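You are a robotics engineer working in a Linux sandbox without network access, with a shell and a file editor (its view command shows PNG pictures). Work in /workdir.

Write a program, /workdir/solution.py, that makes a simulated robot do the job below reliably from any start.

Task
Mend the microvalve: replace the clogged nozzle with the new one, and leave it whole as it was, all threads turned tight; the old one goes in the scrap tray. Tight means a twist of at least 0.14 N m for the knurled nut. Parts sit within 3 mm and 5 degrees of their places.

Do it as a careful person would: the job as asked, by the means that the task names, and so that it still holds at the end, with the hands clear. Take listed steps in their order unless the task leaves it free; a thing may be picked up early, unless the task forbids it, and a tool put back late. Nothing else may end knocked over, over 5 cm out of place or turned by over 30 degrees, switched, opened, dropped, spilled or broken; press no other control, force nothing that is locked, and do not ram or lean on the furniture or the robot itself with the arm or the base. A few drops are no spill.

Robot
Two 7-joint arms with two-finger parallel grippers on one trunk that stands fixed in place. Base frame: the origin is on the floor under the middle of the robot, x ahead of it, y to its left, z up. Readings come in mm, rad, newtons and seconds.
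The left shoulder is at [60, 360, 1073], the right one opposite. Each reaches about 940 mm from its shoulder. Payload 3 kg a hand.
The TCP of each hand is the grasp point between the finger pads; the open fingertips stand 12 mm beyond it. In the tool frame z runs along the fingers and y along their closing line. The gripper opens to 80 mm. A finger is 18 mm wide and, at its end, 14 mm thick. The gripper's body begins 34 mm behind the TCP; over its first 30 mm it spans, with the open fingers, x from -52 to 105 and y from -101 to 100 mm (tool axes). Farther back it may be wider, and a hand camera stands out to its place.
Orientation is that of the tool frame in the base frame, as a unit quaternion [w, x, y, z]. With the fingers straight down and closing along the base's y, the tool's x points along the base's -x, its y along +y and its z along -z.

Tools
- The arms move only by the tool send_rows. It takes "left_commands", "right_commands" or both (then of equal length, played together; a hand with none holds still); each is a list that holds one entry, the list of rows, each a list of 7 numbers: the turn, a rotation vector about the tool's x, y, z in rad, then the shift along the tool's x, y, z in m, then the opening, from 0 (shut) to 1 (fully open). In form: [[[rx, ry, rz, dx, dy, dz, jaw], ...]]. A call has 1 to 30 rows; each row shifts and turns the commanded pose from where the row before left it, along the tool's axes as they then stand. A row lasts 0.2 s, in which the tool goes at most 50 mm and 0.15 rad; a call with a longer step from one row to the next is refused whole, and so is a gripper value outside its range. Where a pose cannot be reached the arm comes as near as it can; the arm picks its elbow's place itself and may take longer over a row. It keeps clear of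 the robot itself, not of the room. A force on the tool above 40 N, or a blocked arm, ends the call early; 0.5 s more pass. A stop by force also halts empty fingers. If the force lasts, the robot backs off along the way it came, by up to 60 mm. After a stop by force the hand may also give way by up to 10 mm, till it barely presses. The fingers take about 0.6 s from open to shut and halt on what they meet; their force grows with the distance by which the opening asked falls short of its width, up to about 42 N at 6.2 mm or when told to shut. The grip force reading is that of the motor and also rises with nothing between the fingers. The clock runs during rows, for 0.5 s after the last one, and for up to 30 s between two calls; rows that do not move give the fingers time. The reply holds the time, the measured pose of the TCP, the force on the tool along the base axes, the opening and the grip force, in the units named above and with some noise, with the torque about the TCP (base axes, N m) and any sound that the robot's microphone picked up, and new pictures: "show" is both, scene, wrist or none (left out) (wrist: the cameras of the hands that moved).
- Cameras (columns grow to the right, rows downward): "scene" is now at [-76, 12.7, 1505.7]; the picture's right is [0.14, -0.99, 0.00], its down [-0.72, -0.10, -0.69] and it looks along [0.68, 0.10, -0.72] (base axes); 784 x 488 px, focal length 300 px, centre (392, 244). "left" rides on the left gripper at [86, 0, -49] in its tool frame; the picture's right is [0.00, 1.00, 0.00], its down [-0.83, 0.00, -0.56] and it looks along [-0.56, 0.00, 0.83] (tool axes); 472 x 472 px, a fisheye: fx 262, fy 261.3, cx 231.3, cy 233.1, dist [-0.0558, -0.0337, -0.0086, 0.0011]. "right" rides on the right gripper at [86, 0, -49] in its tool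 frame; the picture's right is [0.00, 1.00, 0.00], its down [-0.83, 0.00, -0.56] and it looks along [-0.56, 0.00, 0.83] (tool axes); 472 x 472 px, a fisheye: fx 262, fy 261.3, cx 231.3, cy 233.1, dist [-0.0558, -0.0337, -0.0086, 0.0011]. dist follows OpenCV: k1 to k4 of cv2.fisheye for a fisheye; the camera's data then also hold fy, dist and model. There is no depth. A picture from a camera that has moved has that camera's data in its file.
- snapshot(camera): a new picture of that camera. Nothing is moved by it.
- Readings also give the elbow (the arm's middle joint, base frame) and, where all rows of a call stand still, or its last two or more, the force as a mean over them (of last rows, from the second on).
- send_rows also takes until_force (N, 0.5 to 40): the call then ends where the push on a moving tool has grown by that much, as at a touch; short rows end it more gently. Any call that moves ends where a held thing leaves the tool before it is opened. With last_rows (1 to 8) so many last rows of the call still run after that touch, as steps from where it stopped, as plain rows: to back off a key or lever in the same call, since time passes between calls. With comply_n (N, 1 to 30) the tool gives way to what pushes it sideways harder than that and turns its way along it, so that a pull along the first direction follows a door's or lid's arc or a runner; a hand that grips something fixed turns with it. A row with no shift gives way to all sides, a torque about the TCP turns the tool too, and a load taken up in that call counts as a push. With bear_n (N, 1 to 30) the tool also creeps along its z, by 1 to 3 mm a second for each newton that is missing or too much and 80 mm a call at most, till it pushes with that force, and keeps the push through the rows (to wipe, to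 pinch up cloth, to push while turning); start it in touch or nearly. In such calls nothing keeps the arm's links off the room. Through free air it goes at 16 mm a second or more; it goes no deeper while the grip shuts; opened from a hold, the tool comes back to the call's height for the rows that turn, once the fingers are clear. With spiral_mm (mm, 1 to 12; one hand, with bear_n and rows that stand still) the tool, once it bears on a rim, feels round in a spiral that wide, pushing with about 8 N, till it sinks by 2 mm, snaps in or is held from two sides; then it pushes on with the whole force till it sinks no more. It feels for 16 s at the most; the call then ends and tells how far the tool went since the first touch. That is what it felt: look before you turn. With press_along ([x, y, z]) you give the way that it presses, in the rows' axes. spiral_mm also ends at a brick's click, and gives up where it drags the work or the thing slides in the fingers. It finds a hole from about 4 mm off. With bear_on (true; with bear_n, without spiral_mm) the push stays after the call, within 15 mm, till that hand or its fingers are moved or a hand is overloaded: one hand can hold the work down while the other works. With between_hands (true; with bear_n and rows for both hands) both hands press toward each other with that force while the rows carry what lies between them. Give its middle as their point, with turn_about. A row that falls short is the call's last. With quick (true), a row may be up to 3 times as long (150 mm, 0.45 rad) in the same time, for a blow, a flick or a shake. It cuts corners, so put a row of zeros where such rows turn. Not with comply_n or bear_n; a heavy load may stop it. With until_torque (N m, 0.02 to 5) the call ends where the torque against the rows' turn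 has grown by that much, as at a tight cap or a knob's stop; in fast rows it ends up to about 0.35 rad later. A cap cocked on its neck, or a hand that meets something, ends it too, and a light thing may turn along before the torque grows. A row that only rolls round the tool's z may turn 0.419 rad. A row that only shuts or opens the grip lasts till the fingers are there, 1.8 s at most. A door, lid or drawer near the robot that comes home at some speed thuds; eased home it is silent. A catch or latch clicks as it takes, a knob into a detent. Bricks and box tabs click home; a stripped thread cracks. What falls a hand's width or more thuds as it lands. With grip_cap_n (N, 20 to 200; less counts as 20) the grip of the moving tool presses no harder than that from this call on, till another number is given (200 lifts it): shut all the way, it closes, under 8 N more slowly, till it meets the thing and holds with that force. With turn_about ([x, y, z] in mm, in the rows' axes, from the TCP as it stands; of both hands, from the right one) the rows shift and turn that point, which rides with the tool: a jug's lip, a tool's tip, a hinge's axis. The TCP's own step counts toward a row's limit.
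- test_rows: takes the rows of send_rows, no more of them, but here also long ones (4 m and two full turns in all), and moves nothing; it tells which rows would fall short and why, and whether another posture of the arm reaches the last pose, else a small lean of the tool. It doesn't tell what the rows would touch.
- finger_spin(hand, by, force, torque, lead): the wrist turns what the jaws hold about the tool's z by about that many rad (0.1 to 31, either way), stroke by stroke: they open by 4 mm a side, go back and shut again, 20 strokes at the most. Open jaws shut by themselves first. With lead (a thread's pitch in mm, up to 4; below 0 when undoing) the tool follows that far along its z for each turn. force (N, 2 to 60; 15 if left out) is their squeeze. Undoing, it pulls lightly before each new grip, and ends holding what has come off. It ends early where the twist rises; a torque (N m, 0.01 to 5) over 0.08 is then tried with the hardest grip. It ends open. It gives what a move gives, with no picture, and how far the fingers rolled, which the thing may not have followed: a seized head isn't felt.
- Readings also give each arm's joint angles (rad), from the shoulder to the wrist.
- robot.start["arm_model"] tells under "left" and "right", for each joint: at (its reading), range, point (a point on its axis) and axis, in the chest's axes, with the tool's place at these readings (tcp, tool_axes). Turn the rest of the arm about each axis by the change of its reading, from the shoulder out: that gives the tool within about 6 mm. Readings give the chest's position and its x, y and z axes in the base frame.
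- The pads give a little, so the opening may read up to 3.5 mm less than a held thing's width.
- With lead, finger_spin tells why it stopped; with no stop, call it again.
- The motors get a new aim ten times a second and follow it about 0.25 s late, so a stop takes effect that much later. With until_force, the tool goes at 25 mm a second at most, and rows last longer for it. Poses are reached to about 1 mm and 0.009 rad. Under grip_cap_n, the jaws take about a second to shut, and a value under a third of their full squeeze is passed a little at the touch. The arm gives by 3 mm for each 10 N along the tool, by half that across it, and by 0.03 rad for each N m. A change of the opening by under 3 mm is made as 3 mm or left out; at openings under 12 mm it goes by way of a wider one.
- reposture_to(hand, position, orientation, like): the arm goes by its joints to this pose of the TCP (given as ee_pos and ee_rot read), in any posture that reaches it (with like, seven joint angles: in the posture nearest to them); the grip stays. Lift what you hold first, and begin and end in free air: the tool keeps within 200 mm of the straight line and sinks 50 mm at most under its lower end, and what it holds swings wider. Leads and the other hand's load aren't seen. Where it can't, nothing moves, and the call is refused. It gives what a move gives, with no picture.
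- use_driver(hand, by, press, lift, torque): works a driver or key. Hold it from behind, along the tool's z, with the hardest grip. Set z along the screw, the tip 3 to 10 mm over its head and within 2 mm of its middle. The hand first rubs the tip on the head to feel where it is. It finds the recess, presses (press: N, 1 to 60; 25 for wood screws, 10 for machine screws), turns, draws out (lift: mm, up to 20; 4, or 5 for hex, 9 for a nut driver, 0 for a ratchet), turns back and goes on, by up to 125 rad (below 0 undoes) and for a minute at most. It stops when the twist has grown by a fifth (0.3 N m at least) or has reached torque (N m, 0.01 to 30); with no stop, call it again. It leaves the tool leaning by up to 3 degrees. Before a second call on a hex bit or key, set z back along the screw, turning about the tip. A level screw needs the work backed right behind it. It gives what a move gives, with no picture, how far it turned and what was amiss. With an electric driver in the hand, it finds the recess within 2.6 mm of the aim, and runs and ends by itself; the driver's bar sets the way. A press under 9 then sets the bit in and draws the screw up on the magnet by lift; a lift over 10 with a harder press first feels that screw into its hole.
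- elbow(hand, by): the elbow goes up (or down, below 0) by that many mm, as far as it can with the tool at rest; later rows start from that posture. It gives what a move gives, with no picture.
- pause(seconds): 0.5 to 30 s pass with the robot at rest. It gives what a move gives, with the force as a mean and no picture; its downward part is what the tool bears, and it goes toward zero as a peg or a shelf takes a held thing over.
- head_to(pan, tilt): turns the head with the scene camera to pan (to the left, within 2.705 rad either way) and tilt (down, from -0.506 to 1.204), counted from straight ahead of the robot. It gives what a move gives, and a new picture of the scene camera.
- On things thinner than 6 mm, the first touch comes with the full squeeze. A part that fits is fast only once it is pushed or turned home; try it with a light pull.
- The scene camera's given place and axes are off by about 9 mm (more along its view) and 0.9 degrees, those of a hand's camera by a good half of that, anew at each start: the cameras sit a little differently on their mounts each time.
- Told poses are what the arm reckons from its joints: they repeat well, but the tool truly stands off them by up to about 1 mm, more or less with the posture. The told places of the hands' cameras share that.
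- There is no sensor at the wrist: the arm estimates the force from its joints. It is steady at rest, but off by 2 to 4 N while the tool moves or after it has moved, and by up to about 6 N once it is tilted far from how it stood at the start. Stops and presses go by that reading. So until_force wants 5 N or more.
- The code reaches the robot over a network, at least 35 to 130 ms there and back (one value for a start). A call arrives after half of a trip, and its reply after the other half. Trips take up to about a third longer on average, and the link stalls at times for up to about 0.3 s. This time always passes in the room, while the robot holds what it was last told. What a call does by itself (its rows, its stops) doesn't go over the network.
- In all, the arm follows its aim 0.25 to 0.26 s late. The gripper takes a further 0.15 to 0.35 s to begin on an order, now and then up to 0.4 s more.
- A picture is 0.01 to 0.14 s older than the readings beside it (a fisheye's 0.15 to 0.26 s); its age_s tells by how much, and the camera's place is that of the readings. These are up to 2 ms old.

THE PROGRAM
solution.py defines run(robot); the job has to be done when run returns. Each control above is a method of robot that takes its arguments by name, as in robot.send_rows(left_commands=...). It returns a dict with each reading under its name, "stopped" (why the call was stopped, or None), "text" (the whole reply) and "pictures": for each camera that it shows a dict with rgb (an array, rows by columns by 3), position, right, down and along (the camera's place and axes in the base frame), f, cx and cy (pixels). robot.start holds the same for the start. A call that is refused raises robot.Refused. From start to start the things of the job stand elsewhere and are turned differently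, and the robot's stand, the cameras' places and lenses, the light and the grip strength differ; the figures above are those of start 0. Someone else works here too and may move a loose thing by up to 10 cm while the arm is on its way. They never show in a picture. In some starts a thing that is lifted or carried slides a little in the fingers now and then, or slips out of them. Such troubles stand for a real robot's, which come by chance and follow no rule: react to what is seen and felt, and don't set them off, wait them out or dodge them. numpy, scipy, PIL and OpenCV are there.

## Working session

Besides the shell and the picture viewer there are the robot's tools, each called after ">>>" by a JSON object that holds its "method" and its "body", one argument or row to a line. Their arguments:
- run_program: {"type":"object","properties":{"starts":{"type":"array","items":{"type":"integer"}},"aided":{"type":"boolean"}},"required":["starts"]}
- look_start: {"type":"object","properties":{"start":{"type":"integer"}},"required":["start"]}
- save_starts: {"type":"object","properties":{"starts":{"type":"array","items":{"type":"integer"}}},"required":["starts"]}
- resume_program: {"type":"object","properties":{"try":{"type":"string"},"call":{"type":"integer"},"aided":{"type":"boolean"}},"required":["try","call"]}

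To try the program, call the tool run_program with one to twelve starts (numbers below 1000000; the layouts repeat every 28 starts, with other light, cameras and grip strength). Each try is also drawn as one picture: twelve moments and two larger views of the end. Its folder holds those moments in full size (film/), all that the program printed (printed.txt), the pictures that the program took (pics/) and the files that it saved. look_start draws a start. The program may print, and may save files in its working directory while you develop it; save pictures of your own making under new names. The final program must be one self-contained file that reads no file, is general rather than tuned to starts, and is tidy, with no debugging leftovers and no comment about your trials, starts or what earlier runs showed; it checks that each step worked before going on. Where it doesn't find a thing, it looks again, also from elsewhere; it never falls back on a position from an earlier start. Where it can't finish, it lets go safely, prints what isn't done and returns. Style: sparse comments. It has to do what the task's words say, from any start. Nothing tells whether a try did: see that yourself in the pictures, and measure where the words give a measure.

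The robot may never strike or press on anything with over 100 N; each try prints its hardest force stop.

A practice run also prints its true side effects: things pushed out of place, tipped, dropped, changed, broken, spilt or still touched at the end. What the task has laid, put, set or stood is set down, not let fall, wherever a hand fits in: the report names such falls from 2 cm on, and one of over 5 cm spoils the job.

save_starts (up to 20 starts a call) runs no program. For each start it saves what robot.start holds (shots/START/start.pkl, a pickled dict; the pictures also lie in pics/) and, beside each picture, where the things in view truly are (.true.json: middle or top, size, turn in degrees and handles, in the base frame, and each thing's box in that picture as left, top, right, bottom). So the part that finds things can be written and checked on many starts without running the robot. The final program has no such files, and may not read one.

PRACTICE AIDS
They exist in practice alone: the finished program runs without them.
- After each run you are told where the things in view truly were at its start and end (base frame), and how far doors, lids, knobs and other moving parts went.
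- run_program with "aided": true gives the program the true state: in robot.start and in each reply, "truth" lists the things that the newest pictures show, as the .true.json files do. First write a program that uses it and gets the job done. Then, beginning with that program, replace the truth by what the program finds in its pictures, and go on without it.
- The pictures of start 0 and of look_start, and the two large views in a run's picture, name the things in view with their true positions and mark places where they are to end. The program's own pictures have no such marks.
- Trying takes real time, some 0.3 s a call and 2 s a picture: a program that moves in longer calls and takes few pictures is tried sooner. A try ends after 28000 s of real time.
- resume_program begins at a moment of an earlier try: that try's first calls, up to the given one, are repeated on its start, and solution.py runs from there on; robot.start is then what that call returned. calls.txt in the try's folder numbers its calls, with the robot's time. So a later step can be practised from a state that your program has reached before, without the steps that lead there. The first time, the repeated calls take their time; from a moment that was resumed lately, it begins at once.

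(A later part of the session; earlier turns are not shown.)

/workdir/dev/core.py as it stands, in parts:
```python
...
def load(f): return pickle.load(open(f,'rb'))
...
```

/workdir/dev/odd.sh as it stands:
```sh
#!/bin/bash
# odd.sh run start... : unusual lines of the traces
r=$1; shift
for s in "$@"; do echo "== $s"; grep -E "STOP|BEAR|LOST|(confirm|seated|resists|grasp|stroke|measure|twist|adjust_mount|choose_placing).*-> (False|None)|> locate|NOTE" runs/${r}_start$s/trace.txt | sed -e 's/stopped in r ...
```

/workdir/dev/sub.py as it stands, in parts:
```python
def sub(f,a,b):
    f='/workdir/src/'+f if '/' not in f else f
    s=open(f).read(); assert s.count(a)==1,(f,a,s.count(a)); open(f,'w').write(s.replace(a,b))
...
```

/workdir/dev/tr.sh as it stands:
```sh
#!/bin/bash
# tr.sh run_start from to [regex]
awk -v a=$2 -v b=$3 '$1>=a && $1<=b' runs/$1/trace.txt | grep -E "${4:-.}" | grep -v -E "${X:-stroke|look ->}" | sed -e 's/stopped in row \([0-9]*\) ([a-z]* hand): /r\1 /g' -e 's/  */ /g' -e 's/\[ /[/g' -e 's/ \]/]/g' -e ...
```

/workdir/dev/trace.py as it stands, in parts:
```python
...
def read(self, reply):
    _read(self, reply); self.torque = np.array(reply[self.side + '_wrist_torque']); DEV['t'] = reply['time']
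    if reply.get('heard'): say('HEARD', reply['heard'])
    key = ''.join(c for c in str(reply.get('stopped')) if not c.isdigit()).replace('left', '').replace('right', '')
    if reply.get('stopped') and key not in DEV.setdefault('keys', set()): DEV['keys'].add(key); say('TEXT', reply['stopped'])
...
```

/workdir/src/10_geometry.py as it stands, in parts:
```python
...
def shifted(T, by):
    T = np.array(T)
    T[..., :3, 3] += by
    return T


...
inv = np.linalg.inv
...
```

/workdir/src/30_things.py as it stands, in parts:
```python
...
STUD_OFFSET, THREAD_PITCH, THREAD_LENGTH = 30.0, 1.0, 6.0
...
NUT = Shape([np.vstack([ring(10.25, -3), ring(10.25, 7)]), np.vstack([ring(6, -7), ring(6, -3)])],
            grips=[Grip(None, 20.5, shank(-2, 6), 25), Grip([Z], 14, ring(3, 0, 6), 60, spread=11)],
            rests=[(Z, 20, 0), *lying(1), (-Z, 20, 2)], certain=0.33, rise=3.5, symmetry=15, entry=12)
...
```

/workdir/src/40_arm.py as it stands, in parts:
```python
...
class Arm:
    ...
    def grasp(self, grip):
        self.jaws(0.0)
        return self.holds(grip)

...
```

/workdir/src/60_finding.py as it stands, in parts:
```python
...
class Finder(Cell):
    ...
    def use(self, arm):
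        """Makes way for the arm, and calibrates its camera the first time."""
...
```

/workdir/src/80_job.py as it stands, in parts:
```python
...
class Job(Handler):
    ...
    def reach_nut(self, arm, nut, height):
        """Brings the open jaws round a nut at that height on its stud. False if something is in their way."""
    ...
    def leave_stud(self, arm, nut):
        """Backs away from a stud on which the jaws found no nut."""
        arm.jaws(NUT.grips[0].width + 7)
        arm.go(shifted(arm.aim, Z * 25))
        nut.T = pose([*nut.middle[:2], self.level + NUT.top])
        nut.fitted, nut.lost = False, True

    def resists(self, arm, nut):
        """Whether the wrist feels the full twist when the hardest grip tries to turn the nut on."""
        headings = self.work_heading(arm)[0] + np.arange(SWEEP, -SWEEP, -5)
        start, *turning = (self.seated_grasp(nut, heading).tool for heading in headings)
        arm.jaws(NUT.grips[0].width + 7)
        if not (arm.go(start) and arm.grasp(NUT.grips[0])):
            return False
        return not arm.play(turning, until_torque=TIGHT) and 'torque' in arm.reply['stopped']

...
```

```bash
cd /workdir && sed -n 1,75p src/70_handling.py; cat src/30_things.py
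```

```text
GRASP_PITCHES, PLACE_PITCHES = np.arange(-50, 31, 5), np.arange(-70, 31, 5)
REGRIP, ODD_GRASP, OTHER_ARM = 80.0, 22.0, 68.0  # planning costs
Grasp = namedtuple('Grasp', 'tool opening grip hold')


def stances(shape, holds):
    """For each hold, the cost of setting the thing down at each pitch of the hand."""
    axes = np.array([hand_axes(0, pitch) for pitch in PLACE_PITCHES])
    up = axes[:, 2] @ holds[:, :3, :3]
    costs = [REGRIP * regrips + 0.7 * lean + 150 * (lean > tolerance)
             for side, tolerance, regrips in shape.rests for lean in [angle_between(up, side)]]
    height = -(up @ shape.corners.T).min(-1) - holds[:, :3, 3] @ axes[:, 2].T
    return np.min(costs, 0) + np.abs(PLACE_PITCHES) / 4 + 8 * np.maximum(0, reach_under(axes) + 0.6 - height)


def tools_about(points, heading, floor):
    """Tool poses with that heading all about the points, and their pitches."""
    ahead, centre = turn(Z * heading) @ X, points.mean(0) * [1, 1, 0]
    length = np.abs((points - centre) @ ahead).max() + 6
    tools, pitches = [], []
    for pitch in GRASP_PITCHES:
        axes = hand_axes(heading, pitch)
        lowest = floor + 1 + reach_under(axes)
        for along, z in itertools.product(np.linspace(-length, length, 9),
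                                          np.linspace(lowest, max(lowest, points[:, 2].max() + 10), 7)):
            tools.append(pose(centre + along * ahead + z * Z, axes))
            pitches.append(pitch)
    return np.array(tools), np.array(pitches)


def on_pads(points, holds):
    """How deep each point of a thing held so lies within the pads' outline."""
    x, _, z = np.moveaxis(points @ holds[:, :3, :3].transpose(0, 2, 1) + holds[:, None, :3, 3], -1, 0)
    return np.min([9 - np.abs(x), FINGERTIP - z, z + 10], 0)


def likeness(tools, others, within=0.25):
    """For each tool pose, how many of the others are turned about the same way."""
    return sum(np.abs(tools[:, :3, :3] - other[:3, :3]).max((1, 2)) < within for other in others)


class Handler(Finder):
    """Picking up and setting down loose things."""

    def fitting_grasps(self, part):
        """Grasps of an upright part with which it can go onto the valve."""
        shape = part.shape
        if angle_between(part.T[:3, 2], Z) < 5:
            upright = pose(part.middle, swing(part.T[:3, 2], Z) @ part.T[:3, :3])
            holds = [shape.hold @ pose(R=turn(Z * a)) for a in range(0, 360, min(shape.symmetry, 180))]
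            holds = np.array([hold for hold in holds if self.seat_pose(part, hold) is not None]).reshape(-1, 4, 4)
            width = shape.grips[0].width
            yield shape.grips[0], width, np.zeros(len(holds)), upright @ inv(holds), holds

    def other_grasps(self, part):
        """Grasps of a part as it lies, by grip and heading, with the cost of setting it down after them."""
        shape, R = part.shape, part.T[:3, :3]
        for grip in shape.grips:
            point = apply(part.T, grip.points.mean(0))
            base = bearing(R @ grip.axes[0]) if grip.axes else bearing(R[:, 0 if abs(R[2, 2]) > 0.95 else 2])
            for heading in base + np.arange(0, 360, 15):
                across = turn(Z * heading) @ Y
                axis = R @ grip.axes[0] if grip.axes else unit(across - R[:, 2] * (across @ R[:, 2]))
                axis = axis * np.sign(axis @ across)
                miss = angle_between(axis, across)
                if miss > grip.slack:
                    continue
                settled = pose(point, swing(axis, across)) @ pose(part.middle - point, R)
                tools, pitches = tools_about(apply(settled, grip.points), heading, self.floor_under(point))
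                holds = inv(tools) @ settled
                bite = np.sort(on_pads(grip.points, holds))[:, -3]
                keep = (bite > 2) & (on_pads(grip.avoid, holds).max(1, initial=-9) < -1.5)
                if keep.any():


# ---------------------------------------------------------------- the things

# Bench frame: origin on the bench under the valve, x along the valve, y toward its back.
USUAL_BENCH_HEIGHT = 720.0
BENCH_AREA = ((-320, 340), (-225, 260))
SUPPORTS = Boxes.spanning((-600, 600, -500, 600, -40, 0), (-70, 70, -45, 45, 0, 8),
                          (-255, -105, -118, 62, 0, 6), (115, 225, 15, 65, 0, 6))
BRASS_FITTING = Boxes.spanning((-60, -47, -4.5, 4.5, 34, 45))
VALVE = BRASS_FITTING + Boxes.spanning(
    (-47, 47, -18, 18, 8, 58), (47, 58, -6, 6, 31, 44), (-38, 38, -33, 30, 8, 21), (-42, 42, -13, 13, 58, 66),
    (-36, -24, -6, 6, 66, 76), (24, 36, -6, 6, 66, 76), (-33, -27, -3, 3, 76, 97), (27, 33, -3, 3, 76, 97),
    (-2, 2, -2, 2, 66, 73))
PEGS = Boxes.spanning((-202, -194, -48, -8, 6, 14), (-166, -158, -48, -8, 6, 14), (-222, -218, -86, -81, 6, 14),
                      (-142, -138, -86, -81, 6, 14), (145, 150, 38, 42, 6, 13), (190, 195, 38, 42, 6, 13))
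STUD_OFFSET, THREAD_PITCH, THREAD_LENGTH = 30.0, 1.0, 6.0
FULL_OPENING, FINGERTIP = 80.0, 12.0


class Grip:
    """Jaws across one of the axes (None: any across z), with the pads on the points and off the avoided ones."""

    def __init__(self, axes, width, points, slack, avoid=np.zeros((0, 3)), spread=2.0):
        self.axes, self.width, self.points, self.slack = axes, width, points, slack
        self.avoid, self.spread = avoid, spread


class Shape:
    """A kind of thing about its middle.

    Each of its rests is the side that is up, the lean from which it settles there, and the regrips needed to stand it up.
    It is fitted with the first grip, the fingertips a rise above its underside, and goes in from entry above its seat.
    """

    def __init__(self, pieces, colour=None, tint=None, area=None, grips=(), rests=((Z, 0, 0),), boxes=None,
                 certain=0.55, rise=0.0, flats=0, symmetry=360, entry=0.0):
        self.pieces, self.colour, self.tint, self.area, self.certain = pieces, colour, tint, area, certain
        self.grips, self.rests, self.flats, self.symmetry, self.entry = grips, rests, flats, symmetry, entry
        self.corners = np.vstack(pieces)
        self.top, self.radius = self.corners[:, 2].max(), np.linalg.norm(self.corners, axis=1).max()
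        self.boxes = boxes or Boxes.spanning(*[np.column_stack([p.min(0), p.max(0)]) for p in pieces])
        self.hold = pose(Z * (rise + FINGERTIP - self.below(np.eye(3))), FINGERS_DOWN @ turn(Z * flats))

    def below(self, R):
        """How far the thing reaches under its middle when turned by R."""
        return -(self.corners @ R[2]).min()


def shank(low, high):
    return lattice([0], [0], np.arange(low, high + 0.1, 2))


def lying(steps):
    return [(up, 17, steps) for up in ring(1, 0, 12)]


def nozzle_shape(colour, tint, steps):
    hexagon = np.vstack([ring(9.8, z, 6, 30) for z in (-14.5, -4.5)])
    neck = np.vstack([ring(5.75, -4.5), ring(5.75, 6.5), ring(1, 14.5)])
    grips = [Grip(None, 17, shank(-13.5, -5.5), 35, spread=4.5),
             Grip(None, 11.5, shank(-3, 5), 20, avoid=np.vstack([ring(9.8, z) for z in (-14.5, -9.5, -4.5)])),
             Grip([Z], 29, np.zeros((3, 3)), 10)]
    return Shape([hexagon, neck], colour, tint, (60, 750), grips, [(Z, 22, 0)] + lying(steps),
                 rise=2.5, flats=30, symmetry=60, entry=7)


NEW_NOZZLE = nozzle_shape(lambda v: (v.yellow > 0.15) & (v.red > 0.04) & (v.red < 0.33), (2, 0, -2), 1)
OLD_NOZZLE = nozzle_shape(lambda v: (v.yellow > 0.1) & (v.red > v.yellow / 3) & (v.red < 0.36) & (v.level < 0.27),
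                          (-0.1, -0.1, 0), 0)
HOOD = Shape([np.vstack([rounded(45, 17, 4.5, -23), rounded(45, 17, 4.5, 22.4), rounded(44.5, 16.5, 4.5, 23.5),
                         rounded(43.4, 15.4, 4.5, 24)])],
             lambda v: (v.yellow < -0.13) & (v.red < -0.08), (-0.1, 0, 0.1), (900, 9000),
             [Grip([Y], 34, lattice(range(-36, 37, 8), [0], range(-18, 19, 6)), 20),
              Grip([Z], 47.5, np.vstack([lattice((-43, 43), range(-12, 13, 4), [0]),
                                         lattice(range(-40, 41, 5), (-16, 16), [0])]), 14)],
             [(Z, 15, 0), (X, 11, 1), (Y, 20, 2), (-X, 11, 1), (-Y, 20, 2), (-Z, 15, 2)], rise=22, entry=41)
PLATE = Shape([np.vstack([rounded(39.5, 12, 1, z) for z in (-4.5, 4.5)])], lambda v: v.red > 0.3, (3, -3, 0), (400, 2800),
              [Grip([Y], 24, lattice(range(-36, 37, 4), [0], (-2, 0, 2)), 25),
               Grip([Z], 9, lattice(range(-36, 37, 6), range(-9, 10, 6), [0]), 25)],
              [(Z, 25, 0), (X, 4, 1), (Y, 10, 2), (-X, 4, 1), (-Y, 10, 2), (-Z, 25, 0)], rise=2, entry=21)
NUT = Shape([np.vstack([ring(10.25, -3), ring(10.25, 7)]), np.vstack([ring(6, -7), ring(6, -3)])],
            grips=[Grip(None, 20.5, shank(-2, 6), 25), Grip([Z], 14, ring(3, 0, 6), 60, spread=11)],
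            rests=[(Z, 20, 0), *lying(1), (-Z, 20, 2)], certain=0.33, rise=3.5, symmetry=15, entry=12)
TRAY = Shape([np.vstack([rounded(55, 45, 5, 11), rounded(54, 44, 5, -9), rounded(52, 42, 5, -11)])],
             lambda v: (v.yellow > 0.3) & (v.red < 0.2), (0.1, 0.1, -0.2), (4000, 20000),
             boxes=Boxes.spanning((-55, 55, -45, 45, -11, -7), (-55, -52, -45, 45, -7, 11), (52, 55, -45, 45, -7, 11),
                                  (-55, 55, -45, -42, -7, 11), (-55, 55, 42, 45, -7, 11)))


def nut_edges(T, eye):
    """The points of a nut's edges that show from the eye, and the edges' directions."""
    eye = apply(inv(T), eye)
    side = unit(np.cross(Z, eye))
    circles = np.vstack([ring(r, z, int(3 * r)) for r, z in ((9.9, 6.8), (10, -2.9), (5.9, -6.9), (3.4, 7), (3.4, -7))])
    lines = np.vstack([shank(low, high) + s * r * side for r, low, high in ((10.1, -2, 6), (6, -6, -4)) for s in (-1, 1)])
    if abs(T[2, 2]) < 0.9:
        knurl = np.vstack([ring(10.1, z, 18) for z in (-0.5, 2, 4.5)])
        lines = np.vstack([lines, knurl[angle_between(knurl * [1, 1, 0], eye - knurl) < 81]])
    points, ways = np.vstack([circles, lines]), np.vstack([unit(np.cross(Z, circles)), np.tile(Z, (len(lines), 1))])
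    x, y, z = (points + unit(eye - points) * np.arange(1.5, 22, 0.7)[:, None, None]).T
    hidden = ((np.hypot(x, y) < 9.7) & (np.abs(z - 2) < 4.7)) | ((np.hypot(x, y) < 5.6) & (np.abs(z + 4) < 2.8))
    return apply(T, points[~hidden.any(1)]), ways[~hidden.any(1)] @ T[:3, :3].T


def bore_shade(views, T):
    """How bright a nut's bore is against the face around it, in the views that look into it."""
    shades = []
    for view in views:
        facing = unit(apply(inv(T), view.eye))[2]
        if abs(facing) > 0.3:
            bore, face = (view.sample(view.level, view.project(apply(T, ring(r, 7 * np.sign(facing))))) for r in (1.5, 4.8))
            shades.append(np.median(bore) / (np.median(face) + 0.01))
    return min(np.mean(shades or 1), 1)


def fit_nut(views, guesses, shifts):
    """The match and the pose of the best of the guesses, each tried at all the shifts."""
    fits = []
    for T in guesses:
        match = np.mean([edge_match(view, *nut_edges(T, view.eye), shifts) for view in views], 0)
        fits.append((match.max(), shifted(T, shifts[match.argmax()])))
    return max(fits, key=lambda f: f[0])


class Part:
    """T is where it was last known to be; seat is its place on the valve, in the bench frame."""

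    def __init__(self, name, shape, seat=None, fitted=True):
        self.name, self.shape, self.T = name, shape, None
        self.lost, self.tumbled, self.regrips = False, False, 0
        self.seat = None if seat is None else pose(seat)
        self.fitted = fitted and seat is not None

    @property
    def boxes(self):
        return NOTHING if self.T is None else self.shape.boxes.at(self.T)

    @property
    def middle(self):
        return self.T[:3, 3]
```

```bash
cd /workdir && cat dev/sub.py dev/mkresume.py dev/build.sh; cat dev/trace.py; ls runs/042_start412 | head -30; sed -n 183,190p runs/042_start412/calls.txt | cut -c1-150
```

```text
def sub(f,a,b):
    f='/workdir/src/'+f if '/' not in f else f
    s=open(f).read(); assert s.count(a)==1,(f,a,s.count(a)); open(f,'w').write(s.replace(a,b))
def between(f,a,b,new):
    f='/workdir/src/'+f if '/' not in f else f
    s=open(f).read(); assert s.count(a)==1,(f,a,s.count(a)); i=s.index(a); j=s.index(b,i+1) if b else len(s); open(f,'w').write(s[:i]+new+s[j:])
"""mkresume.py RUN n 'statements on job': builds solution.py that goes on from the state of picture n."""
import pickle, sys, glob, subprocess, numpy as np
run, n, code = sys.argv[1], int(sys.argv[2]), sys.argv[3]
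L = lambda k: pickle.load(open('/workdir/runs/%s/v%03d.pkl' % (run, k), 'rb'))
d = L(n); mounts = {L(k)['side']: L(k)['mount'].tolist() for k in range(1, n + 1)}
start = pickle.load(open('/workdir/shots/0/start.pkl', 'rb'))
state = dict(bench=d['bench'].tolist(), leaflet=[np.array(a).tolist() for a in d['leaflet']], parts=[None if T is None else T.tolist() for T in d['parts']],
             side=d['side'], mounts=mounts, model={s: {'point': np.array(start['arm_model'][s]['point']).tolist()} for s in ('left', 'right')})
open('/workdir/dev/resume.py', 'w').write('''
STATE = %r
def run(robot):
    r = robot.pause(seconds=0.5)
    class R:
        start = dict(r, arm_model=STATE['model'])
        def __getattr__(self, k): return getattr(robot, k)
    job = Job(R()); job.bench = np.array(STATE['bench']); job.leaflet = Boxes(*STATE['leaflet'])
    for p, T in zip(job.parts, STATE['parts']):
        p.T = None if T is None else np.array(T)
        p.fitted = p.seat is not None and T is not None and np.linalg.norm((job.bench @ p.seat - p.T)[:3, 3]) < 3
    for a in job.arms:
        a.opening = a.gap
        if a.side in STATE['mounts']: a.mount, a.calibrated = np.array(STATE['mounts'][a.side]), True
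    job.main = job.active = job.arms[STATE['side'] == 'right']
    try:
        %s
    except Exception:
        say(traceback.format_exc()); print(traceback.format_exc()[-500:])
''' % (state, code))
subprocess.run(['/workdir/dev/build.sh', 'dev/trace.py', 'dev/resume.py'])
#!/bin/bash
# build.sh [extra files]: concatenates src into solution.py
cd /workdir; cat src/[1-9]*.py "$@" > solution.py; python3 -m py_compile solution.py && wc -l solution.py


# ---- development tracing
import pickle, time, traceback, functools
np.set_printoptions(precision=1, suppress=True, linewidth=200)
DEV = dict(n=0, job=None, truth={}, log=open('trace.txt', 'w'), t=0, depth=0)
def say(*a):
    print('%5.0f' % DEV['t'], ' ' * DEV['depth'], *a, file=DEV['log'], flush=True)
def fmt(v):
    J = DEV['job']
    if isinstance(v, Part): return v.name
    if isinstance(v, Arm): return v.side[0].upper()
    if isinstance(v, View): return 'v%d' % getattr(v, 'n', -1)
    if isinstance(v, Grip): return 'grip%.0f' % v.width
    if isinstance(v, np.ndarray) and v.shape == (4, 4):
        T = inv(J.bench) @ v if J.bench is not None else v
        if T[2, 2] < -0.5: return '<%s h%.0f p%.0f>' % (T[:3, 3], bearing(-T[:3, 0]), np.degrees(np.arcsin(-T[2, 0])))
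        return '<%s y%.0f t%.0f@%.0f>' % (T[:3, 3], bearing(T[:3, 0]), angle_between(T[:3, 2], Z), bearing(T[:3, 2]))
    if isinstance(v, np.ndarray) and v.shape == (3,): return str(apply(inv(J.bench), v) if J.bench is not None else v)
    if isinstance(v, Grasp): return '%s open%.0f %s hold%s' % (fmt(v.tool), v.opening, fmt(v.grip), v.hold[:3, 3])
    if isinstance(v, (list, tuple)): return '(' + ','.join(fmt(x) for x in v[:5]) + ')'
    if isinstance(v, (float, np.floating)): return '%.1f' % v
    return str(v)[:30]
TRUE = {'new nozzle': 'nozzle', 'hood': 'nozzle hood', 'nut': 'knurled nut'}
def versus(name, T):
    c = [t for t in DEV['truth'] if t['name'] == TRUE.get(name, name) and 'centre' in t]
    if T is None or not c: return ''
    t = min(c, key=lambda t: np.linalg.norm(T[:3, 3] - t['centre']))
    return ' err%s dyaw%.0f truetilt%d' % (T[:3, 3] - t['centre'], wrap(bearing(T[:3, 0]) - t['yaw'], 60), t['tilt'])
def traced(cls, name, extra=None, args=True):
    f = getattr(cls, name)
    @functools.wraps(f)
    def g(self, *a, **k):
        outer = extra == 'outer'
        if outer: say('>', name, *map(fmt, a)); DEV['depth'] += 1
        try: r = f(self, *a, **k)
        finally:
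            if outer: DEV['depth'] -= 1
        if not outer: say(name, *(map(fmt, a) if args else ()), '->', fmt(r), extra(self, a, r) if extra else '')
        return r
    setattr(cls, name, g)
def state(A): return '%s j%.0f gap%.1f f%s %s %s' % (fmt(A.T), A.twist, A.gap, A.force, (A.reply['stopped'] or '')[:50], A.reply.get('heard', ''))
_read = Arm.read
def read(self, reply):
    _read(self, reply); self.torque = np.array(reply[self.side + '_wrist_torque']); DEV['t'] = reply['time']
    if reply.get('heard'): say('HEARD', reply['heard'])
    key = ''.join(c for c in str(reply.get('stopped')) if not c.isdigit()).replace('left', '').replace('right', '')
    if reply.get('stopped') and key not in DEV.setdefault('keys', set()): DEV['keys'].add(key); say('TEXT', reply['stopped'])
Arm.read = read
_play = Arm.play
def play(self, poses, openings=None, **k):
    r = _play(self, poses, openings, **k)
    if 'bear_n' in k: say('BEAR', state(self), [l for l in self.reply['text'].split('\n') if not l.startswith(('left_', 'right_', 'chest', 'head', 'time'))])
    elif not r and 'until_force' not in k and 'until_torque' not in k: say('STOP', state(self))
    elif len(poses) == 3 and poses[0] is poses[2] and self.load is DEV['job'].hood: say('push', state(self))
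    return r
Arm.play = play
def view(self):
    r = self.robot.snapshot(camera=self.side); DEV['truth'] = r.get('truth') or []
    v = View(r['pictures'][self.side], self, fingers(self.gap).at(self.T)); v.n = DEV['n'] = DEV['n'] + 1; J = DEV['job']
    pickle.dump(dict(v.lens, side=self.side, tool=self.T, gap=self.gap, mount=self.mount, truth=DEV['truth'], bench=J.bench, hold=self.hold,
                     load=self.load and J.parts.index(self.load), parts=[p.T for p in J.parts], leaflet=(J.leaflet.T, J.leaflet.half)), open('v%03d.pkl' % v.n, 'wb'))
    return v
Arm.view = view
for n in 'take_off unscrew screw_on put_on scrap snap_on_hood put_aside locate calibrate drag_free clear_hands insert press'.split(): traced(Job, n, 'outer')
traced(Arm, 'feel', lambda A, a, r: state(A)); traced(Arm, 'grasp', lambda A, a, r: state(A))
traced(Job, 'stroke', lambda J, a, r: '%s gap%.1f f%s tz%.2f' % (fmt(a[0].T), a[0].gap, a[0].force, a[0].torque[2]), False)
traced(Job, 'look', lambda J, a, r: fmt(a[0].T) + (' NOTE no look' if r is None else ''), False)
traced(Job, 'confirm', lambda J, a, r: fmt(a[0].T) + versus(a[0].name, a[0].T))
traced(Job, 'measure', lambda J, a, r: ' m%.2f' % r[0] + versus(a[0].name, r[1]))
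traced(Job, 'check_hold', lambda J, a, r: 'v%d hold %s tilt %.1f' % (DEV['n'], a[0].hold[:3, 3], np.degrees(np.arcsin(a[0].hold[0, 2]))) + (versus(a[0].load.name, a[0].T @ a[0].hold) if a[0].load else ' LOST'))
traced(Job, 'adjust_mount', lambda J, a, r: 'mount %s %s hood %s' % (a[0].mount[:3, 3], Rotation.from_matrix(a[0].mount[:3, :3]).as_rotvec(degrees=True).round(2).tolist(), J.hood.T[:3, 3]) + versus('hood', J.hood.T), False)
traced(Job, 'measure_leaflet', lambda J, a, r: '%s %s' % ([fmt(T) for T in J.leaflet.T], J.leaflet.half))
traced(Arm, 'untwist', lambda A, a, r: 'NOTE twist %.0f' % A.twist); traced(Job, 'withdraw', 'outer'); traced(Job, 'touch_top'); traced(Job, 'darkest'); traced(Job, 'merit'); traced(Job, 'resists', lambda J, a, r: state(a[0]) + str(a[0].reply['stopped'])[50:]); traced(Job, 'seated'); traced(Job, 'in_tray'); traced(Job, 'choose_grasp', None, False); traced(Job, 'set_down', 'outer'); traced(Job, 'find_valve', lambda J, a, r: str(J.bench[:3, 3]) + versus('hood', J.hood.T))
_reaches = Arm.reaches
def reaches(self, stops):
    r = _reaches(self, stops)
    if not r: say('NOTE unreachable', fmt(self), fmt(stops[-1]))
    return r
Arm.reaches = reaches
_init = Job.__init__
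def init(self, robot): DEV['job'] = self; _init(self, robot)
Job.__init__ = init
_run = run
def run(robot):
    t = time.time()
    try: _run(robot)
    except Exception:
        say(traceback.format_exc()); print(traceback.format_exc()[-700:])
    print('real %.0f s, %d pictures' % (time.time() - t, DEV['n']))
calls.txt
film
film.png
pics
printed.txt
solution.py
trace.txt
v001.pkl
v002.pkl
v003.pkl
v004.pkl
v005.pkl
v006.pkl
v007.pkl
v008.pkl
v009.pkl
v010.pkl
v011.pkl
v012.pkl
v013.pkl
v014.pkl
v015.pkl
v016.pkl
v017.pkl
v018.pkl
v019.pkl
v020.pkl
v021.pkl
v022.pkl
v023.pkl
183 388.3 s send_rows
184 388.4 s snapshot
185 388.8 s test_rows
186 392.8 s send_rows
187 392.9 s snapshot
188 394.0 s test_rows
189 397.2 s send_rows
190 397.3 s snapshot
```

```bash
cd /workdir && N=14 W=150 dev/odd.sh 042 393 395 396 397 399 401 405 407 409 413 418
```

```text
== 393
 5 untwist <[ 339.9 440.1 1123. ] h-0 p-0> -> None NOTE twist 0
 10 untwist <[ 339.9 -439.9 1123. ] h-0 p-0> -> None NOTE twist 1
 377 > locate new nozzle
 411 > locate new nozzle
 421 untwist <[ 92.8 -543. 402.9] h45 p-0> -> None NOTE twist 1
 889 untwist <[ 92.8 -543. 402.9] h45 p-0> -> None NOTE twist 1
== 395
 8 untwist <[ 339.9 -440.1 1123. ] h-0 p-0> -> None NOTE twist 1
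 374 > locate new nozzle
 411 > locate new nozzle
== 396
 4 untwist <[ 340.1 439.9 1122.9] h-0 p-0> -> None NOTE twist 1
 9 untwist <[ 340.1 -440.1 1122.9] h-0 p-0> -> None NOTE twist 1
 374 STOP <[112.3 -53.7 127.9] h-160 p0> j50 gap0.0 f[ 0.1 -1.2 0. ] r5 the held thing left thud
 375 > locate clogged nozzle
 420 > locate clogged nozzle
 427 > locate new nozzle
 460 > locate new nozzle
 908 untwist <[ 139.2 -545.2 402.7] h45 p-0> -> None NOTE twist 1
== 397
 7 untwist <[ 339.8 440.1 1122.9] h-0 p-0> -> None NOTE twist 0
 368 untwist <[ 129.7 -132.5 402.9] h90 p-0> -> None NOTE twist 0
 399 > locate new nozzle
 474 untwist <[ 129.7 -132.5 402.9] h90 p-0> -> None NOTE twist 1
 816 NOTE unreachable R <[ 9.6 -130.1 34. ] h180 p-0>
 816 NOTE unreachable R <[ 9.6 -130.1 34. ] h180 p-0>
 873 untwist <[ 129.7 -132.5 402.9] h90 p-0> -> None NOTE twist 0
== 399
 5 untwist <[ 339.9 440. 1123.1] h-0 p-0> -> None NOTE twist 1
 9 untwist <[ 339.9 -440. 1123.1] h-0 p-0> -> None NOTE twist 1
 359 > locate new nozzle
 387 > locate new nozzle
 478 BEAR <[ 29.4 -0.5 106.6] h-180 p-0> j47 gap20.0 f[-0.9 0.9 -1.4] r3 it sank and bears a 'the right tool went since the first touch: [0.0, 0.0, -0
 629 confirm nut v26 -> False <[ 92.3 -128.8 7. ] y-135 t0@90> err[ 32.8 -73.2 -0. ] dyaw-12 truetilt0
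 629 > locate nut
 875 untwist <[ 92.2 -544.4 403.1] h45 p-0> -> None NOTE twist 1
== 401
 5 untwist <[ 340.2 439.8 1123.1] h-0 p-0> -> None NOTE twist 1
 10 untwist <[ 340.2 -440.2 1123.1] h-0 p-0> -> None NOTE twist 1
 364 > locate new nozzle
 400 > locate new nozzle
 433 confirm heater plate v21 -> False <[-209.9 -190.9 4.5] y15 t0@68> err[-51.2 -2.2 0.8] dyaw-1 truetilt0
 433 > locate heater plate
 463 > locate heater plate
 890 untwist <[ 90.6 -543.7 402.8] h45 p-0> -> None NOTE twist 0
== 405
 5 untwist <[ 340.1 440. 1123. ] h-0 p-0> -> None NOTE twist 1
 9 untwist <[ 340.1 -440. 1123. ] h-0 p-0> -> None NOTE twist 1
 368 > locate new nozzle
 596 confirm nut v23 -> False <[ -50.4 -109.4 7. ] y-150 t0@101> err[90. 30.3 -0.1] dyaw-17 truetilt0
 596 > locate nut
 832 untwist <[ 90.5 -544. 403.1] h45 p-0> -> None NOTE twist 1
== 407
 5 untwist <[ 340.1 439.9 1122.9] h-0 p-0> -> None NOTE twist 1
 9 untwist <[ 340.1 -440.1 1122.9] h-0 p-0> -> None NOTE twist 1
 364 > locate new nozzle
 407 STOP <[-210.8 -190.7 37.7] h-165 p-0> j65 gap0.0 f[-1.4 -1.5 0.1] r4 the held thing left 
 408 > locate heater plate
 430 STOP <[-202.9 -182.7 129.1] h-166 p0> j63 gap0.0 f[-1.5 0.2 0.6] r4 the held thing left 
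 431 > locate heater plate
 863 untwist <[ 90.9 -543.7 402.6] h45 p-0> -> None NOTE twist 0
== 409
 5 untwist <[ 340. 440. 1123.] h-0 p-0> -> None NOTE twist 1
 10 untwist <[ 340.2 -440. 1123. ] h-0 p-0> -> None NOTE twist 1
 359 > locate new nozzle
 814 untwist <[-350.5 -132.7 403.3] h90 p-0> -> None NOTE twist 1
== 413
 5 untwist <[ 339.8 439.9 1122.9] h-0 p-0> -> None NOTE twist 0
 10 untwist <[ 339.8 -440.1 1122.9] h-0 p-0> -> None NOTE twist 1
 409 > locate clogged nozzle
 421 untwist <[ 41.8 -643.4 403.2] h45 p-0> -> None NOTE twist 1
 442 untwist <[-580.6 -21.3 403.2] h45 p-0> -> None NOTE twist 0
 470 > locate clogged nozzle
 483 > locate new nozzle
 526 STOP <[-89.4 -43. 37.9] h-6 p-0> j28 gap0.0 f[-2.1 1.2 2.8] r4 the held thing left 
 527 > locate new nozzle
 567 > locate new nozzle
 601 > locate new nozzle
 614 untwist <[-580.6 -21.3 403.2] h45 p-0> -> None NOTE twist 1
 1066 untwist <[-580.6 -21.3 403.2] h45 p-0> -> None NOTE twist 1
== 418
 4 untwist <[ 340. 440. 1123.] h-0 p-0> -> None NOTE twist 0
 10 untwist <[ 340. -440. 1123.] h-0 p-0> -> None NOTE twist 1
 390 > locate new nozzle
 424 > locate new nozzle
 886 untwist <[ 90.5 -594.1 403.1] h45 p-0> -> None NOTE twist 0
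```

```bash
cd /workdir && N=40 dev/tr.sh 042_start396 360 430; sed -n 1,400p runs/042_start412/calls.txt | awk '$2>178 && $2<192'
```

```text
 368 feel <[0. 0. 80.5] h-150 p-0> 7 -> False <[-0.4 -0.5 80.3] h-150 p-0> j51 gap28.6 
 371 grasp grip17 -> True <[-0.3 -0.5 80.4] h-150 p0> j51 gap16.5 
 372 > scrap
 374 HEARD thud
 374 TEXT r5 the held thing left the tool; the commanded pose is now the measured one
 374 STOP <[112.3 -53.7 127.9] h-160 p0> j50 gap0.0 r5 the held thing left thud
 375 > locate clogged nozzle
 388 measure clogged nozzle (v11,v12) [125.1 -25.1 11.6] -> (0.7,<[123.2 -19.4 8.5] y-85 t90@95>) m0.74 err[1. 0.5 0.7] dyaw-30 tt90
 388 in_tray -> False 
 388 choose_grasp -> (98.1,R,<[119.7 -22.7 16.9] h125 p-5> open40 grip17 hold[-2.7 0. 8.2]) 
 399 confirm clogged nozzle v13 -> True <[123.3 -19.1 8.5] y-84 t90@96> err[1.3 0.6 0.7] dyaw-29 tt90
 405 feel <[119.9 -22.5 16.9] h126 p-5> 7 -> False <[119.9 -22.1 17.1] h126 p-5> j40 gap40.0 
 408 grasp grip17 -> True <[120. -22.2 17.1] h126 p-5> j40 gap18.2 
 412 confirm scrap tray v14 -> True <[178. -84.2 11.] y-26 t0@154> err[1.3 -0.1 0.2] dyaw-0 tt0
 412 > set_down R <[176.5 -85.5 22.1] h105 p-0>
 417 feel <[176.5 -85.5 14.1] h105 p-0> 6 -> True <[176.6 -85.2 21.1] h105 p-0> j36 gap18.2 r9 the force on the to 
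 420 > locate clogged nozzle
 427 measure clogged nozzle (v15,v16) [176.4 -90.2 11.6] -> (0.8,<[175.2 -85.4 12.5] y-76 t90@104>) m0.78 err[0.5 -0. 0.7] dyaw-30 tt90
 427 in_tray -> True 
 427 > put_on new nozzle
 427 > locate new nozzle
69 181.0 s send_rows
70 182.0 s send_rows
71 183.0 s send_rows
72 184.3 s test_rows
73 184.4 s test_rows
74 184.9 s send_rows
75 185.9 s send_rows
76 186.2 s test_rows
77 190.8 s send_rows
78 190.9 s snapshot
```

```bash
cd /workdir && python3 - <<'E'
exec(open('dev/sub.py').read())
sub('80_job.py', '''    def resists(self, arm, nut):''', '''    def on_stud(self, nut):
        """Feels whether a nut that was lost right over its stud has dropped back onto it."""
        seat = self.bench @ nut.seat
        if np.linalg.norm((nut.T - seat)[:2, 3]) > 25:
            return False
        arm, nut.T = self.use(self.main), seat
        found = self.reach_nut(arm, nut, THREAD_LENGTH) and arm.grasp(NUT.grips[0])
        self.leave_stud(arm, nut)
        if found:
            nut.T, nut.lost = shifted(seat, Z * THREAD_LENGTH), False
        return found

    def locate(self, part):
        if not (part.shape is NUT and self.on_stud(part)):
            super().locate(part)

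    def resists(self, arm, nut):''')
E
python3 dev/mkresume.py 042_start412 7 'n = job.nuts[0]; n.T = job.bench @ pose((-29, 0, 7)); n.lost, n.tumbled, n.fitted = True, True, False; job.hood.fitted = False; job.park(n); job.unscrew(job.nuts[1]); job.park(job.nuts[1])'; python3 - <<'E'
import pickle
d=pickle.load(open('/workdir/runs/042_start412/v007.pkl','rb')); import numpy as np
print([None if T is None else (np.linalg.inv(d['bench'])@T)[:3,3].round() for T in d['parts']])
E
```

```text
1966 solution.py
[array([270., -51.,  23.]), array([-30.,   0.,  92.]), array([30., -0., 92.]), array([ 0.,  0., 80.]), array([ 0.,  0., 80.]), array([-84., -59.,  12.]), array([ 157., -135.,   11.])]
```

>>> {"method": "resume_program", "body": {
  "try": "042_start412",
  "call": 75,
  "aided": true
}}

```text
start 412: the program ran to its end; ended at 356 s after 69 calls; force stops 0; side effects: none; picture: runs/043_start412/film.png
truly, at the start (base frame, mm): nozzle middle [466.0, 121.0, 728.0], turned -165.0 degrees; nozzle hood middle [523.0, 40.0, 802.0], turned -90.0 degrees; scrap top [389.0, -117.0, 724.0], turned -69.0 degrees; leaflet middle [723.0, 2.0, 853.0], turned -97.0 degrees; scrap tray middle [389.0, -117.0, 731.0], turned -69.0 degrees
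truly, at the end (base frame, mm): nozzle middle [466.0, 121.0, 728.0], turned -165.0 degrees; heater plate middle [523.0, 40.0, 800.0], turned -90.0 degrees; nozzle hood middle [473.0, -230.0, 744.0], turned -120.0 degrees; knurled nut middle [374.0, 51.0, 727.0], turned 53.0 degrees; knurled nut middle [373.0, -9.0, 727.0], turned 49.0 degrees; scrap top [389.0, -117.0, 724.0], turned -69.0 degrees; scrap tray middle [389.0, -117.0, 731.0], turned -69.0 degrees; leaflet middle [723.0, 2.0, 853.0], turned -97.0 degrees
```

```bash
cd /workdir && cat src/10_geometry.py src/20_vision.py; sed -n 75,100p src/70_handling.py; awk 'length>120' src/*.py | wc -l; awk 'length>125' src/*.py | wc -l
```

```text
"""Replaces the clogged nozzle of the microvalve. Lengths are in mm, angles in degrees."""
import itertools
from collections import namedtuple
from contextlib import suppress
from functools import cached_property

import cv2
import numpy as np
from scipy.ndimage import map_coordinates
from scipy.optimize import least_squares
from scipy.spatial.transform import Rotation

X, Y, Z = np.eye(3)
FINGERS_DOWN = np.diag([-1.0, 1.0, -1.0])


class Trouble(Exception):
    """A step that cannot be finished."""


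# ---------------------------------------------------------------- geometry

def unit(v):
    return v / (np.linalg.norm(v, axis=-1, keepdims=True) + 1e-12)


def wrap(angle, period=360):
    return (angle + period / 2) % period - period / 2


def bearing(v):
    return np.degrees(np.arctan2(v[..., 1], v[..., 0]))


def angle_between(a, b):
    return np.degrees(np.arccos(np.clip(np.sum(unit(a) * unit(b), -1), -1, 1)))


def turn(rotvec):
    return Rotation.from_rotvec(rotvec, degrees=True).as_matrix()


def swing(a, b):
    """The least rotation that takes direction a to direction b."""
    axis = np.cross(a, b)
    if np.linalg.norm(axis) < 1e-9:
        axis = np.cross(a, X if abs(a[0]) < 0.5 else Y)
    return turn(unit(axis) * angle_between(a, b))


def pose(p=(0, 0, 0), R=np.eye(3)):
    T = np.eye(4)
    T[:3, :3], T[:3, 3] = R, p
    return T


def shifted(T, by):
    T = np.array(T)
    T[..., :3, 3] += by
    return T


def nudged(T, x):
    """T shifted by x[:3] and turned about its own origin by x[3:]."""
    return pose(T[:3, 3] + x[:3], turn(x[3:6]) @ T[:3, :3])


def apply(T, points):
    return np.asarray(points, float) @ T[:3, :3].T + T[:3, 3]


inv = np.linalg.inv


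def hand_axes(heading, pitch=0.0):
    """Tool axes with the camera facing heading and the fingers leaning that way by pitch."""
    return turn(Z * heading) @ turn(-Y * pitch) @ FINGERS_DOWN


class Boxes:
    """Oriented boxes, each a pose and three half sizes."""

    def __init__(self, poses, halves):
        self.T, self.half = np.reshape(poses, (-1, 4, 4)), np.reshape(halves, (-1, 3))

    @staticmethod
    def spanning(*spans):
        spans = np.array(spans, float).reshape(-1, 3, 2)
        return Boxes([pose(c) for c in spans.mean(2)], np.abs(np.diff(spans, axis=2)) / 2)

    def at(self, T):
        return Boxes(T @ self.T, self.half)

    def __add__(self, other):
        return Boxes(np.concatenate([self.T, other.T]), np.concatenate([self.half, other.half]))

    def corners(self):
        signs = np.array(list(itertools.product((-1, 1), repeat=3)))
        return np.vstack([apply(T, signs * half) for T, half in zip(self.T, self.half)])

    def distance(self, points):
        local = np.einsum('nmi,mij->nmj', np.reshape(points, (-1, 1, 3)) - self.T[:, :3, 3], self.T[:, :3, :3])
        return np.linalg.norm(np.maximum(np.abs(local) - self.half, 0), axis=2).min(1, initial=1e3)

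    def hit(self, origin, rays, grow=0.0):
        """Distance along each ray to the first box."""
        depth = np.full(len(rays), np.inf)
        for T, half in zip(self.T, self.half + grow):
            start, step = (origin - T[:3, 3]) @ T[:3, :3], rays @ T[:3, :3] + 1e-12
            a, b = (-half - start) / step, (half - start) / step
            near, far = np.minimum(a, b).max(1), np.maximum(a, b).min(1)
            depth = np.where((near < far) & (far > 0), np.minimum(depth, near), depth)
        return depth

    def clearance(self, poses, others, enough=30.0):
        """Least gap (by separating axes) to the others, with these boxes carried to each of the poses."""
        poses = np.reshape(poses, (-1, 4, 4))
        mine = poses[:, None] @ self.T
        offset = mine[:, :, None, :3, 3] - others.T[:, :3, 3]
        outside = np.abs(np.einsum('nabi,bij->nabj', offset, others.T[:, :3, :3], optimize=True)) - others.half
        n, a, b = np.nonzero(outside.max(3) - np.linalg.norm(self.half, axis=1)[:, None] < enough)
        axes, ha, hb = mine[n, a, :3, :3], self.half[a], others.half[b]
        R = axes.transpose(0, 2, 1) @ others.T[b, :3, :3]
        t, size = np.einsum('ki,kij->kj', offset[n, a, b], axes), np.abs(R)
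        gap = np.maximum((np.abs(t) - ha - np.einsum('kij,kj->ki', size, hb)).max(1),
                         (outside[n, a, b] - np.einsum('kij,ki->kj', size, ha)).max(1))
        for i, j in itertools.product(range(3), repeat=2):
            i1, i2, j1, j2 = (i + 1) % 3, (i + 2) % 3, (j + 1) % 3, (j + 2) % 3
            apart = (np.abs(t[:, i2] * R[:, i1, j] - t[:, i1] * R[:, i2, j])
                     - ha[:, i1] * size[:, i2, j] - ha[:, i2] * size[:, i1, j]
                     - hb[:, j1] * size[:, i, j2] - hb[:, j2] * size[:, i, j1])
            length = np.hypot(R[:, i1, j], R[:, i2, j])
            gap = np.where(length > 0.02, np.maximum(gap, apart / (length + 1e-9)), gap)
        least = np.full(len(poses), enough)
        np.minimum.at(least, n, gap)
        return least


NOTHING = Boxes([], [])


def ring(radius, z, sides=16, phase=0.0):
    a = np.radians(phase + np.arange(sides) * 360 / sides)
    return np.column_stack([radius * np.cos(a), radius * np.sin(a), np.full(sides, float(z))])


def lattice(xs, ys, zs):
    return np.array(list(itertools.product(xs, ys, zs)), float)


def square(reach, step):
    steps = np.arange(-reach, reach + step / 2, step)
    return lattice(steps, steps, [0])


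def rounded(half_x, half_y, radius, z):
    corner = ring(radius, z, 12, 15)
    return corner + np.sign(corner) * [half_x - radius, half_y - radius, 0]


# ---------------------------------------------------------------- pictures

class View:
    """A picture, white-balanced on the bench, with its camera's geometry."""

    def __init__(self, picture, arm=None, fingers=NOTHING):
        self.lens, self.arm, self.fingers = picture, arm, fingers
        self.told = pose(picture['position'], np.column_stack([picture[k] for k in ('right', 'down', 'along')]))
        rgb = picture['rgb'].astype(np.float32)
        level = rgb.mean(2)
        pale = (np.ptp(rgb, axis=2) < 0.35 * level) & (level >= np.median(level[level > 12]))
        self.rgb = rgb / np.median(rgb[pale], axis=0)
        r, g, b = cv2.GaussianBlur(self.rgb, (0, 0), 0.7).transpose(2, 0, 1)
        self.red, self.yellow, self.level = (r - g) / (r + g + 0.1), (g - b) / (g + b + 0.1), (r + g + b) / 3

    @property
    def T(self):
        return self.told @ self.arm.mount if self.arm else self.told

    @property
    def eye(self):
        return self.T[:3, 3]

    @cached_property
    def edges(self):
        """The edges' doubled direction as two components, and their strength from 0 to 1."""
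        dy, dx = np.gradient(np.log(self.level + 0.1))
        square = dx ** 2 + dy ** 2
        return np.array([dx ** 2 - dy ** 2, 2 * dx * dy, square]) / (square + (0.005 + 1.6 * np.median(square) ** 0.5) ** 2)

    def bend(self, theta):
        return theta * np.polyval([*self.lens['dist'][::-1], 1], theta ** 2)

    def project(self, points):
        lens, P = self.lens, apply(inv(self.T), points)
        r = np.hypot(P[..., 0], P[..., 1]) + 1e-9
        theta = np.minimum(np.arctan2(r, P[..., 2]), 1.15)
        scale = (self.bend(theta) if 'dist' in lens else np.tan(theta)) / r
        return P[..., :2] * scale[..., None] * [lens['f'], lens.get('fy', lens['f'])] + [lens['cx'], lens['cy']]

    def own_rays(self, pixels):
        lens = self.lens
        xy = (np.asarray(pixels, float) - [lens['cx'], lens['cy']]) / [lens['f'], lens.get('fy', lens['f'])]
        r = np.linalg.norm(xy, axis=-1, keepdims=True) + 1e-9
        table = np.linspace(0, 1.15, 400)
        theta = np.interp(r, self.bend(table), table) if 'dist' in lens else np.arctan(r)
        return np.concatenate([xy / r * np.sin(theta), np.cos(theta)], axis=-1)

    def rays(self, pixels):
        return self.own_rays(pixels) @ self.T[:3, :3].T

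    def on_level(self, pixels, z):
        rays = self.rays(pixels)
        return self.eye + rays * (z - self.eye[2]) / np.minimum(rays[..., 2:], -1e-3)

    def inside(self, pixels):
        pixels = np.asarray(pixels)
        h, w = self.level.shape
        within = np.all((pixels > 3) & (pixels < [w - 4, h - 4]), axis=-1)
        if 'dist' in self.lens:
            within &= np.linalg.norm(pixels - [self.lens['cx'], self.lens['cy']], axis=-1) < 0.9 * self.lens['f']
        return within

    def sample(self, image, pixels):
        return map_coordinates(image, np.moveaxis(pixels[..., ::-1], -1, 0), order=1, mode='nearest')

    def blobs(self, mask, least=12):
        """Pixel lists of the connected patches of a mask."""
        count, labels, stats, _ = cv2.connectedComponentsWithStats(mask.astype(np.uint8))
        return [np.argwhere(labels == i)[:, ::-1] for i in range(1, count) if stats[i, cv2.CC_STAT_AREA] >= least]

    def outline(self, blob, tint):
        """Sub-pixel points on a blob's rim, where the tint falls off sharply; a strong tint saturates."""
        mask = np.zeros(self.level.shape, np.uint8)
        mask[blob[:, 1], blob[:, 0]] = 1
        rim = max(cv2.findContours(mask, cv2.RETR_EXTERNAL, cv2.CHAIN_APPROX_NONE)[0], key=len)[:, 0].astype(float)
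        along = unit(np.roll(rim, -3, 0) - np.roll(rim, 3, 0))
        keep = slice(None, None, max(1, len(rim) // 120))
        rim, out = rim[keep], np.column_stack([-along[:, 1], along[:, 0]])[keep]
        steps = np.arange(-3.5, 3.6, 0.5)
        profile = self.sample(np.tanh(self.rgb @ np.float32(tint)), rim[:, None] + out[:, None] * steps[:, None])
        fall = profile[:, :-2] - profile[:, 2:]
        weight = np.maximum(fall - 0.5 * fall.max(1, keepdims=True), 0) + 1e-9
        rim = rim + out * (weight @ steps[1:-1] / weight.sum(1))[:, None]
        return rim[self.inside(rim) & (fall.max(1) > max(0, 0.4 * np.percentile(fall.max(1), 70)))]


def off_silhouette(pieces, T, camera, rays):
    """Signed distance of camera rays from the silhouette of convex pieces at pose T, in mm at the thing."""
    local = inv(camera) @ T
    reach = np.linalg.norm(local[:3, 3])
    ahead = local[:3, 3] / reach
    side = unit(np.array([ahead[2], 0, -ahead[0]]))
    frame = np.column_stack([side, np.cross(ahead, side), ahead])
    seen = rays @ frame
    seen = reach * seen[:, :2] / np.maximum(seen[:, 2:], 0.05)
    off = np.full(len(rays), np.inf)
    for piece in pieces:
        corners = apply(local, piece) @ frame
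        corners = reach * corners[:, :2] / np.maximum(corners[:, 2:], 1)
        hull = corners[cv2.convexHull(corners.astype(np.float32), returnPoints=False)[:, 0]]
        normal = unit((np.roll(hull, -1, 0) - hull)[:, ::-1] * [1, -1])
        off = np.minimum(off, (seen @ normal.T - np.sum(hull * normal, 1)).max(1))
    return off


def softened(residual):
    return np.sign(residual) * np.sqrt(np.log1p(residual ** 2))


def fit_pose(pieces, guess, rims, freedom, scales=(4.0, 0.8)):
    """Best pose for rims [(view, pixels)] and the share of rim points on its silhouette.

    Each row of freedom is one likely nudge of the guess."""
    freedom = np.array(freedom, float)
    rays = [(view.T, view.own_rays(pixels)) for view, pixels in rims]
    grain = [0.4 + 0.7 * np.linalg.norm(guess[:3, 3] - view.eye) / view.lens['f'] for view, _ in rims]

    def misses(x):
        T = nudged(guess, x @ freedom)
        return [off_silhouette(pieces, T, *seen) / g for seen, g in zip(rays, grain)]

    def residual(x, scale):
        return np.concatenate([x] + [softened(m / scale) * min(1, 5 / np.sqrt(len(m))) for m in misses(x)])

    x = np.zeros(len(freedom))
    for scale in scales:
        x = least_squares(residual, x, args=(scale,), method='lm', xtol=1e-4, ftol=1e-4, max_nfev=150).x
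    return nudged(guess, x @ freedom), float(np.mean([np.mean(1 / (1 + m ** 4)) for m in misses(x)]))


def sliding(shift, spin):
    return [[shift, 0, 0, 0, 0, 0], [0, shift, 0, 0, 0, 0], [0, 0, 0, 0, 0, spin]]


def crossing(a, rays_a, b, rays_b):
    """Where rays from eyes a and b pass closest, and by how much they miss."""
    normal = np.cross(rays_a, rays_b)
    normal = normal / (np.sum(normal ** 2, -1, keepdims=True) + 1e-9)
    p = a + rays_a * np.sum(np.cross(b - a, rays_b) * normal, -1, keepdims=True)
    q = b + rays_b * np.sum(np.cross(b - a, rays_a) * normal, -1, keepdims=True)
    return (p + q) / 2, np.linalg.norm(p - q, axis=-1)


def printed_points(a, b):
    """Places of the features that two views share."""
    sift = cv2.SIFT_create(contrastThreshold=0.02)
    (keys_a, marks_a), (keys_b, marks_b) = (
        sift.detectAndCompute(np.clip(v.level * 170, 0, 255).astype(np.uint8), None) for v in (a, b))
    if min(len(keys_a), len(keys_b)) < 2:
        return np.zeros((0, 3))
    pairs = [(keys_a[m.queryIdx].pt, keys_b[m.trainIdx].pt)
             for m, second in cv2.BFMatcher().knnMatch(marks_a, marks_b, k=2) if m.distance < 0.8 * second.distance]
    pairs = np.reshape(pairs, (-1, 2, 2)) - 0.25
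    rays_a, rays_b = a.rays(pairs[:, 0]), b.rays(pairs[:, 1])
    points, miss = crossing(a.eye, rays_a, b.eye, rays_b)
    return points[(miss < 3) & (angle_between(rays_a, rays_b) > 8)]


def edge_match(view, points, ways, shifts):
    """For each shift, how well the picture's edges run through the points in those directions."""
    pixels, middle = view.project(points), points.mean(0)
    dx, dy = unit(view.project(points + ways) - pixels).T
    places = pixels + (view.project(middle + shifts) - view.project(middle))[:, None]
    cosine, sine = (view.sample(image, places) for image in view.edges[:2])
    return (cosine * (dy ** 2 - dx ** 2) - sine * 2 * dx * dy).mean(1)
                if keep.any():
                    costs = (ODD_GRASP + miss / 2 + np.abs(pitches) / 3 + 3 * np.maximum(0, 6 - bite)
                             + np.linalg.norm(holds[:, :3, 3], axis=1) / 6 + 4 * shape.grips.index(grip))[keep]
                    width = 2 * np.abs((apply(part.T, shape.corners) - point) @ across).max()
                    yield grip, width, costs + stances(shape, holds[keep]).min(1), tools[keep], holds[keep]

    def choose_grasp(self, part, favourite, failed=()):
        """The least cost, with its arm and grasp, shunning the tool poses that failed."""
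        obstacles, best = self.obstacles(part), (np.inf, None, None)
        for family in (self.fitting_grasps, self.other_grasps):
            for (grip, width, costs, tools, holds), arm, spare in itertools.product(family(part), self.arms, (14, 7)):
                leeway = np.minimum(arm.leeway(tools), arm.leeway(shifted(tools, Z * HOVER)))
                costs = costs + 14 - spare + np.maximum(0, 15 - leeway) + np.abs(arm.roll(tools) + 30) / 40
                costs += OTHER_ARM * (arm is not favourite) + self.crowding(arm, tools)
                costs += 25 * likeness(tools, failed)
                keep = np.flatnonzero((leeway > 0) & (costs < best[0]))
                if len(keep) and width + spare <= FULL_OPENING:
                    hand = PALM + fingers(width + spare)
                    gaps = np.array([hand.clearance(shifted(tools[keep], Z * z), obstacles, 7) for z in (0, 5, 18, HOVER)])
                    clear = (gaps.min(0) > 0.5) & (PALM.clearance(tools[keep], part.boxes, 7) > 4)
                    costs = np.where(clear, costs[keep] + 9 * np.maximum(0, 6 - gaps[1:].min(0)), np.inf)
                    if costs.min() < best[0]:
                        i = keep[costs.argmin()]
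                        best = costs.min(), arm, Grasp(tools[i], width + spare, grip, holds[i])
            if best[0] < ODD_GRASP:
                break
17
0
```

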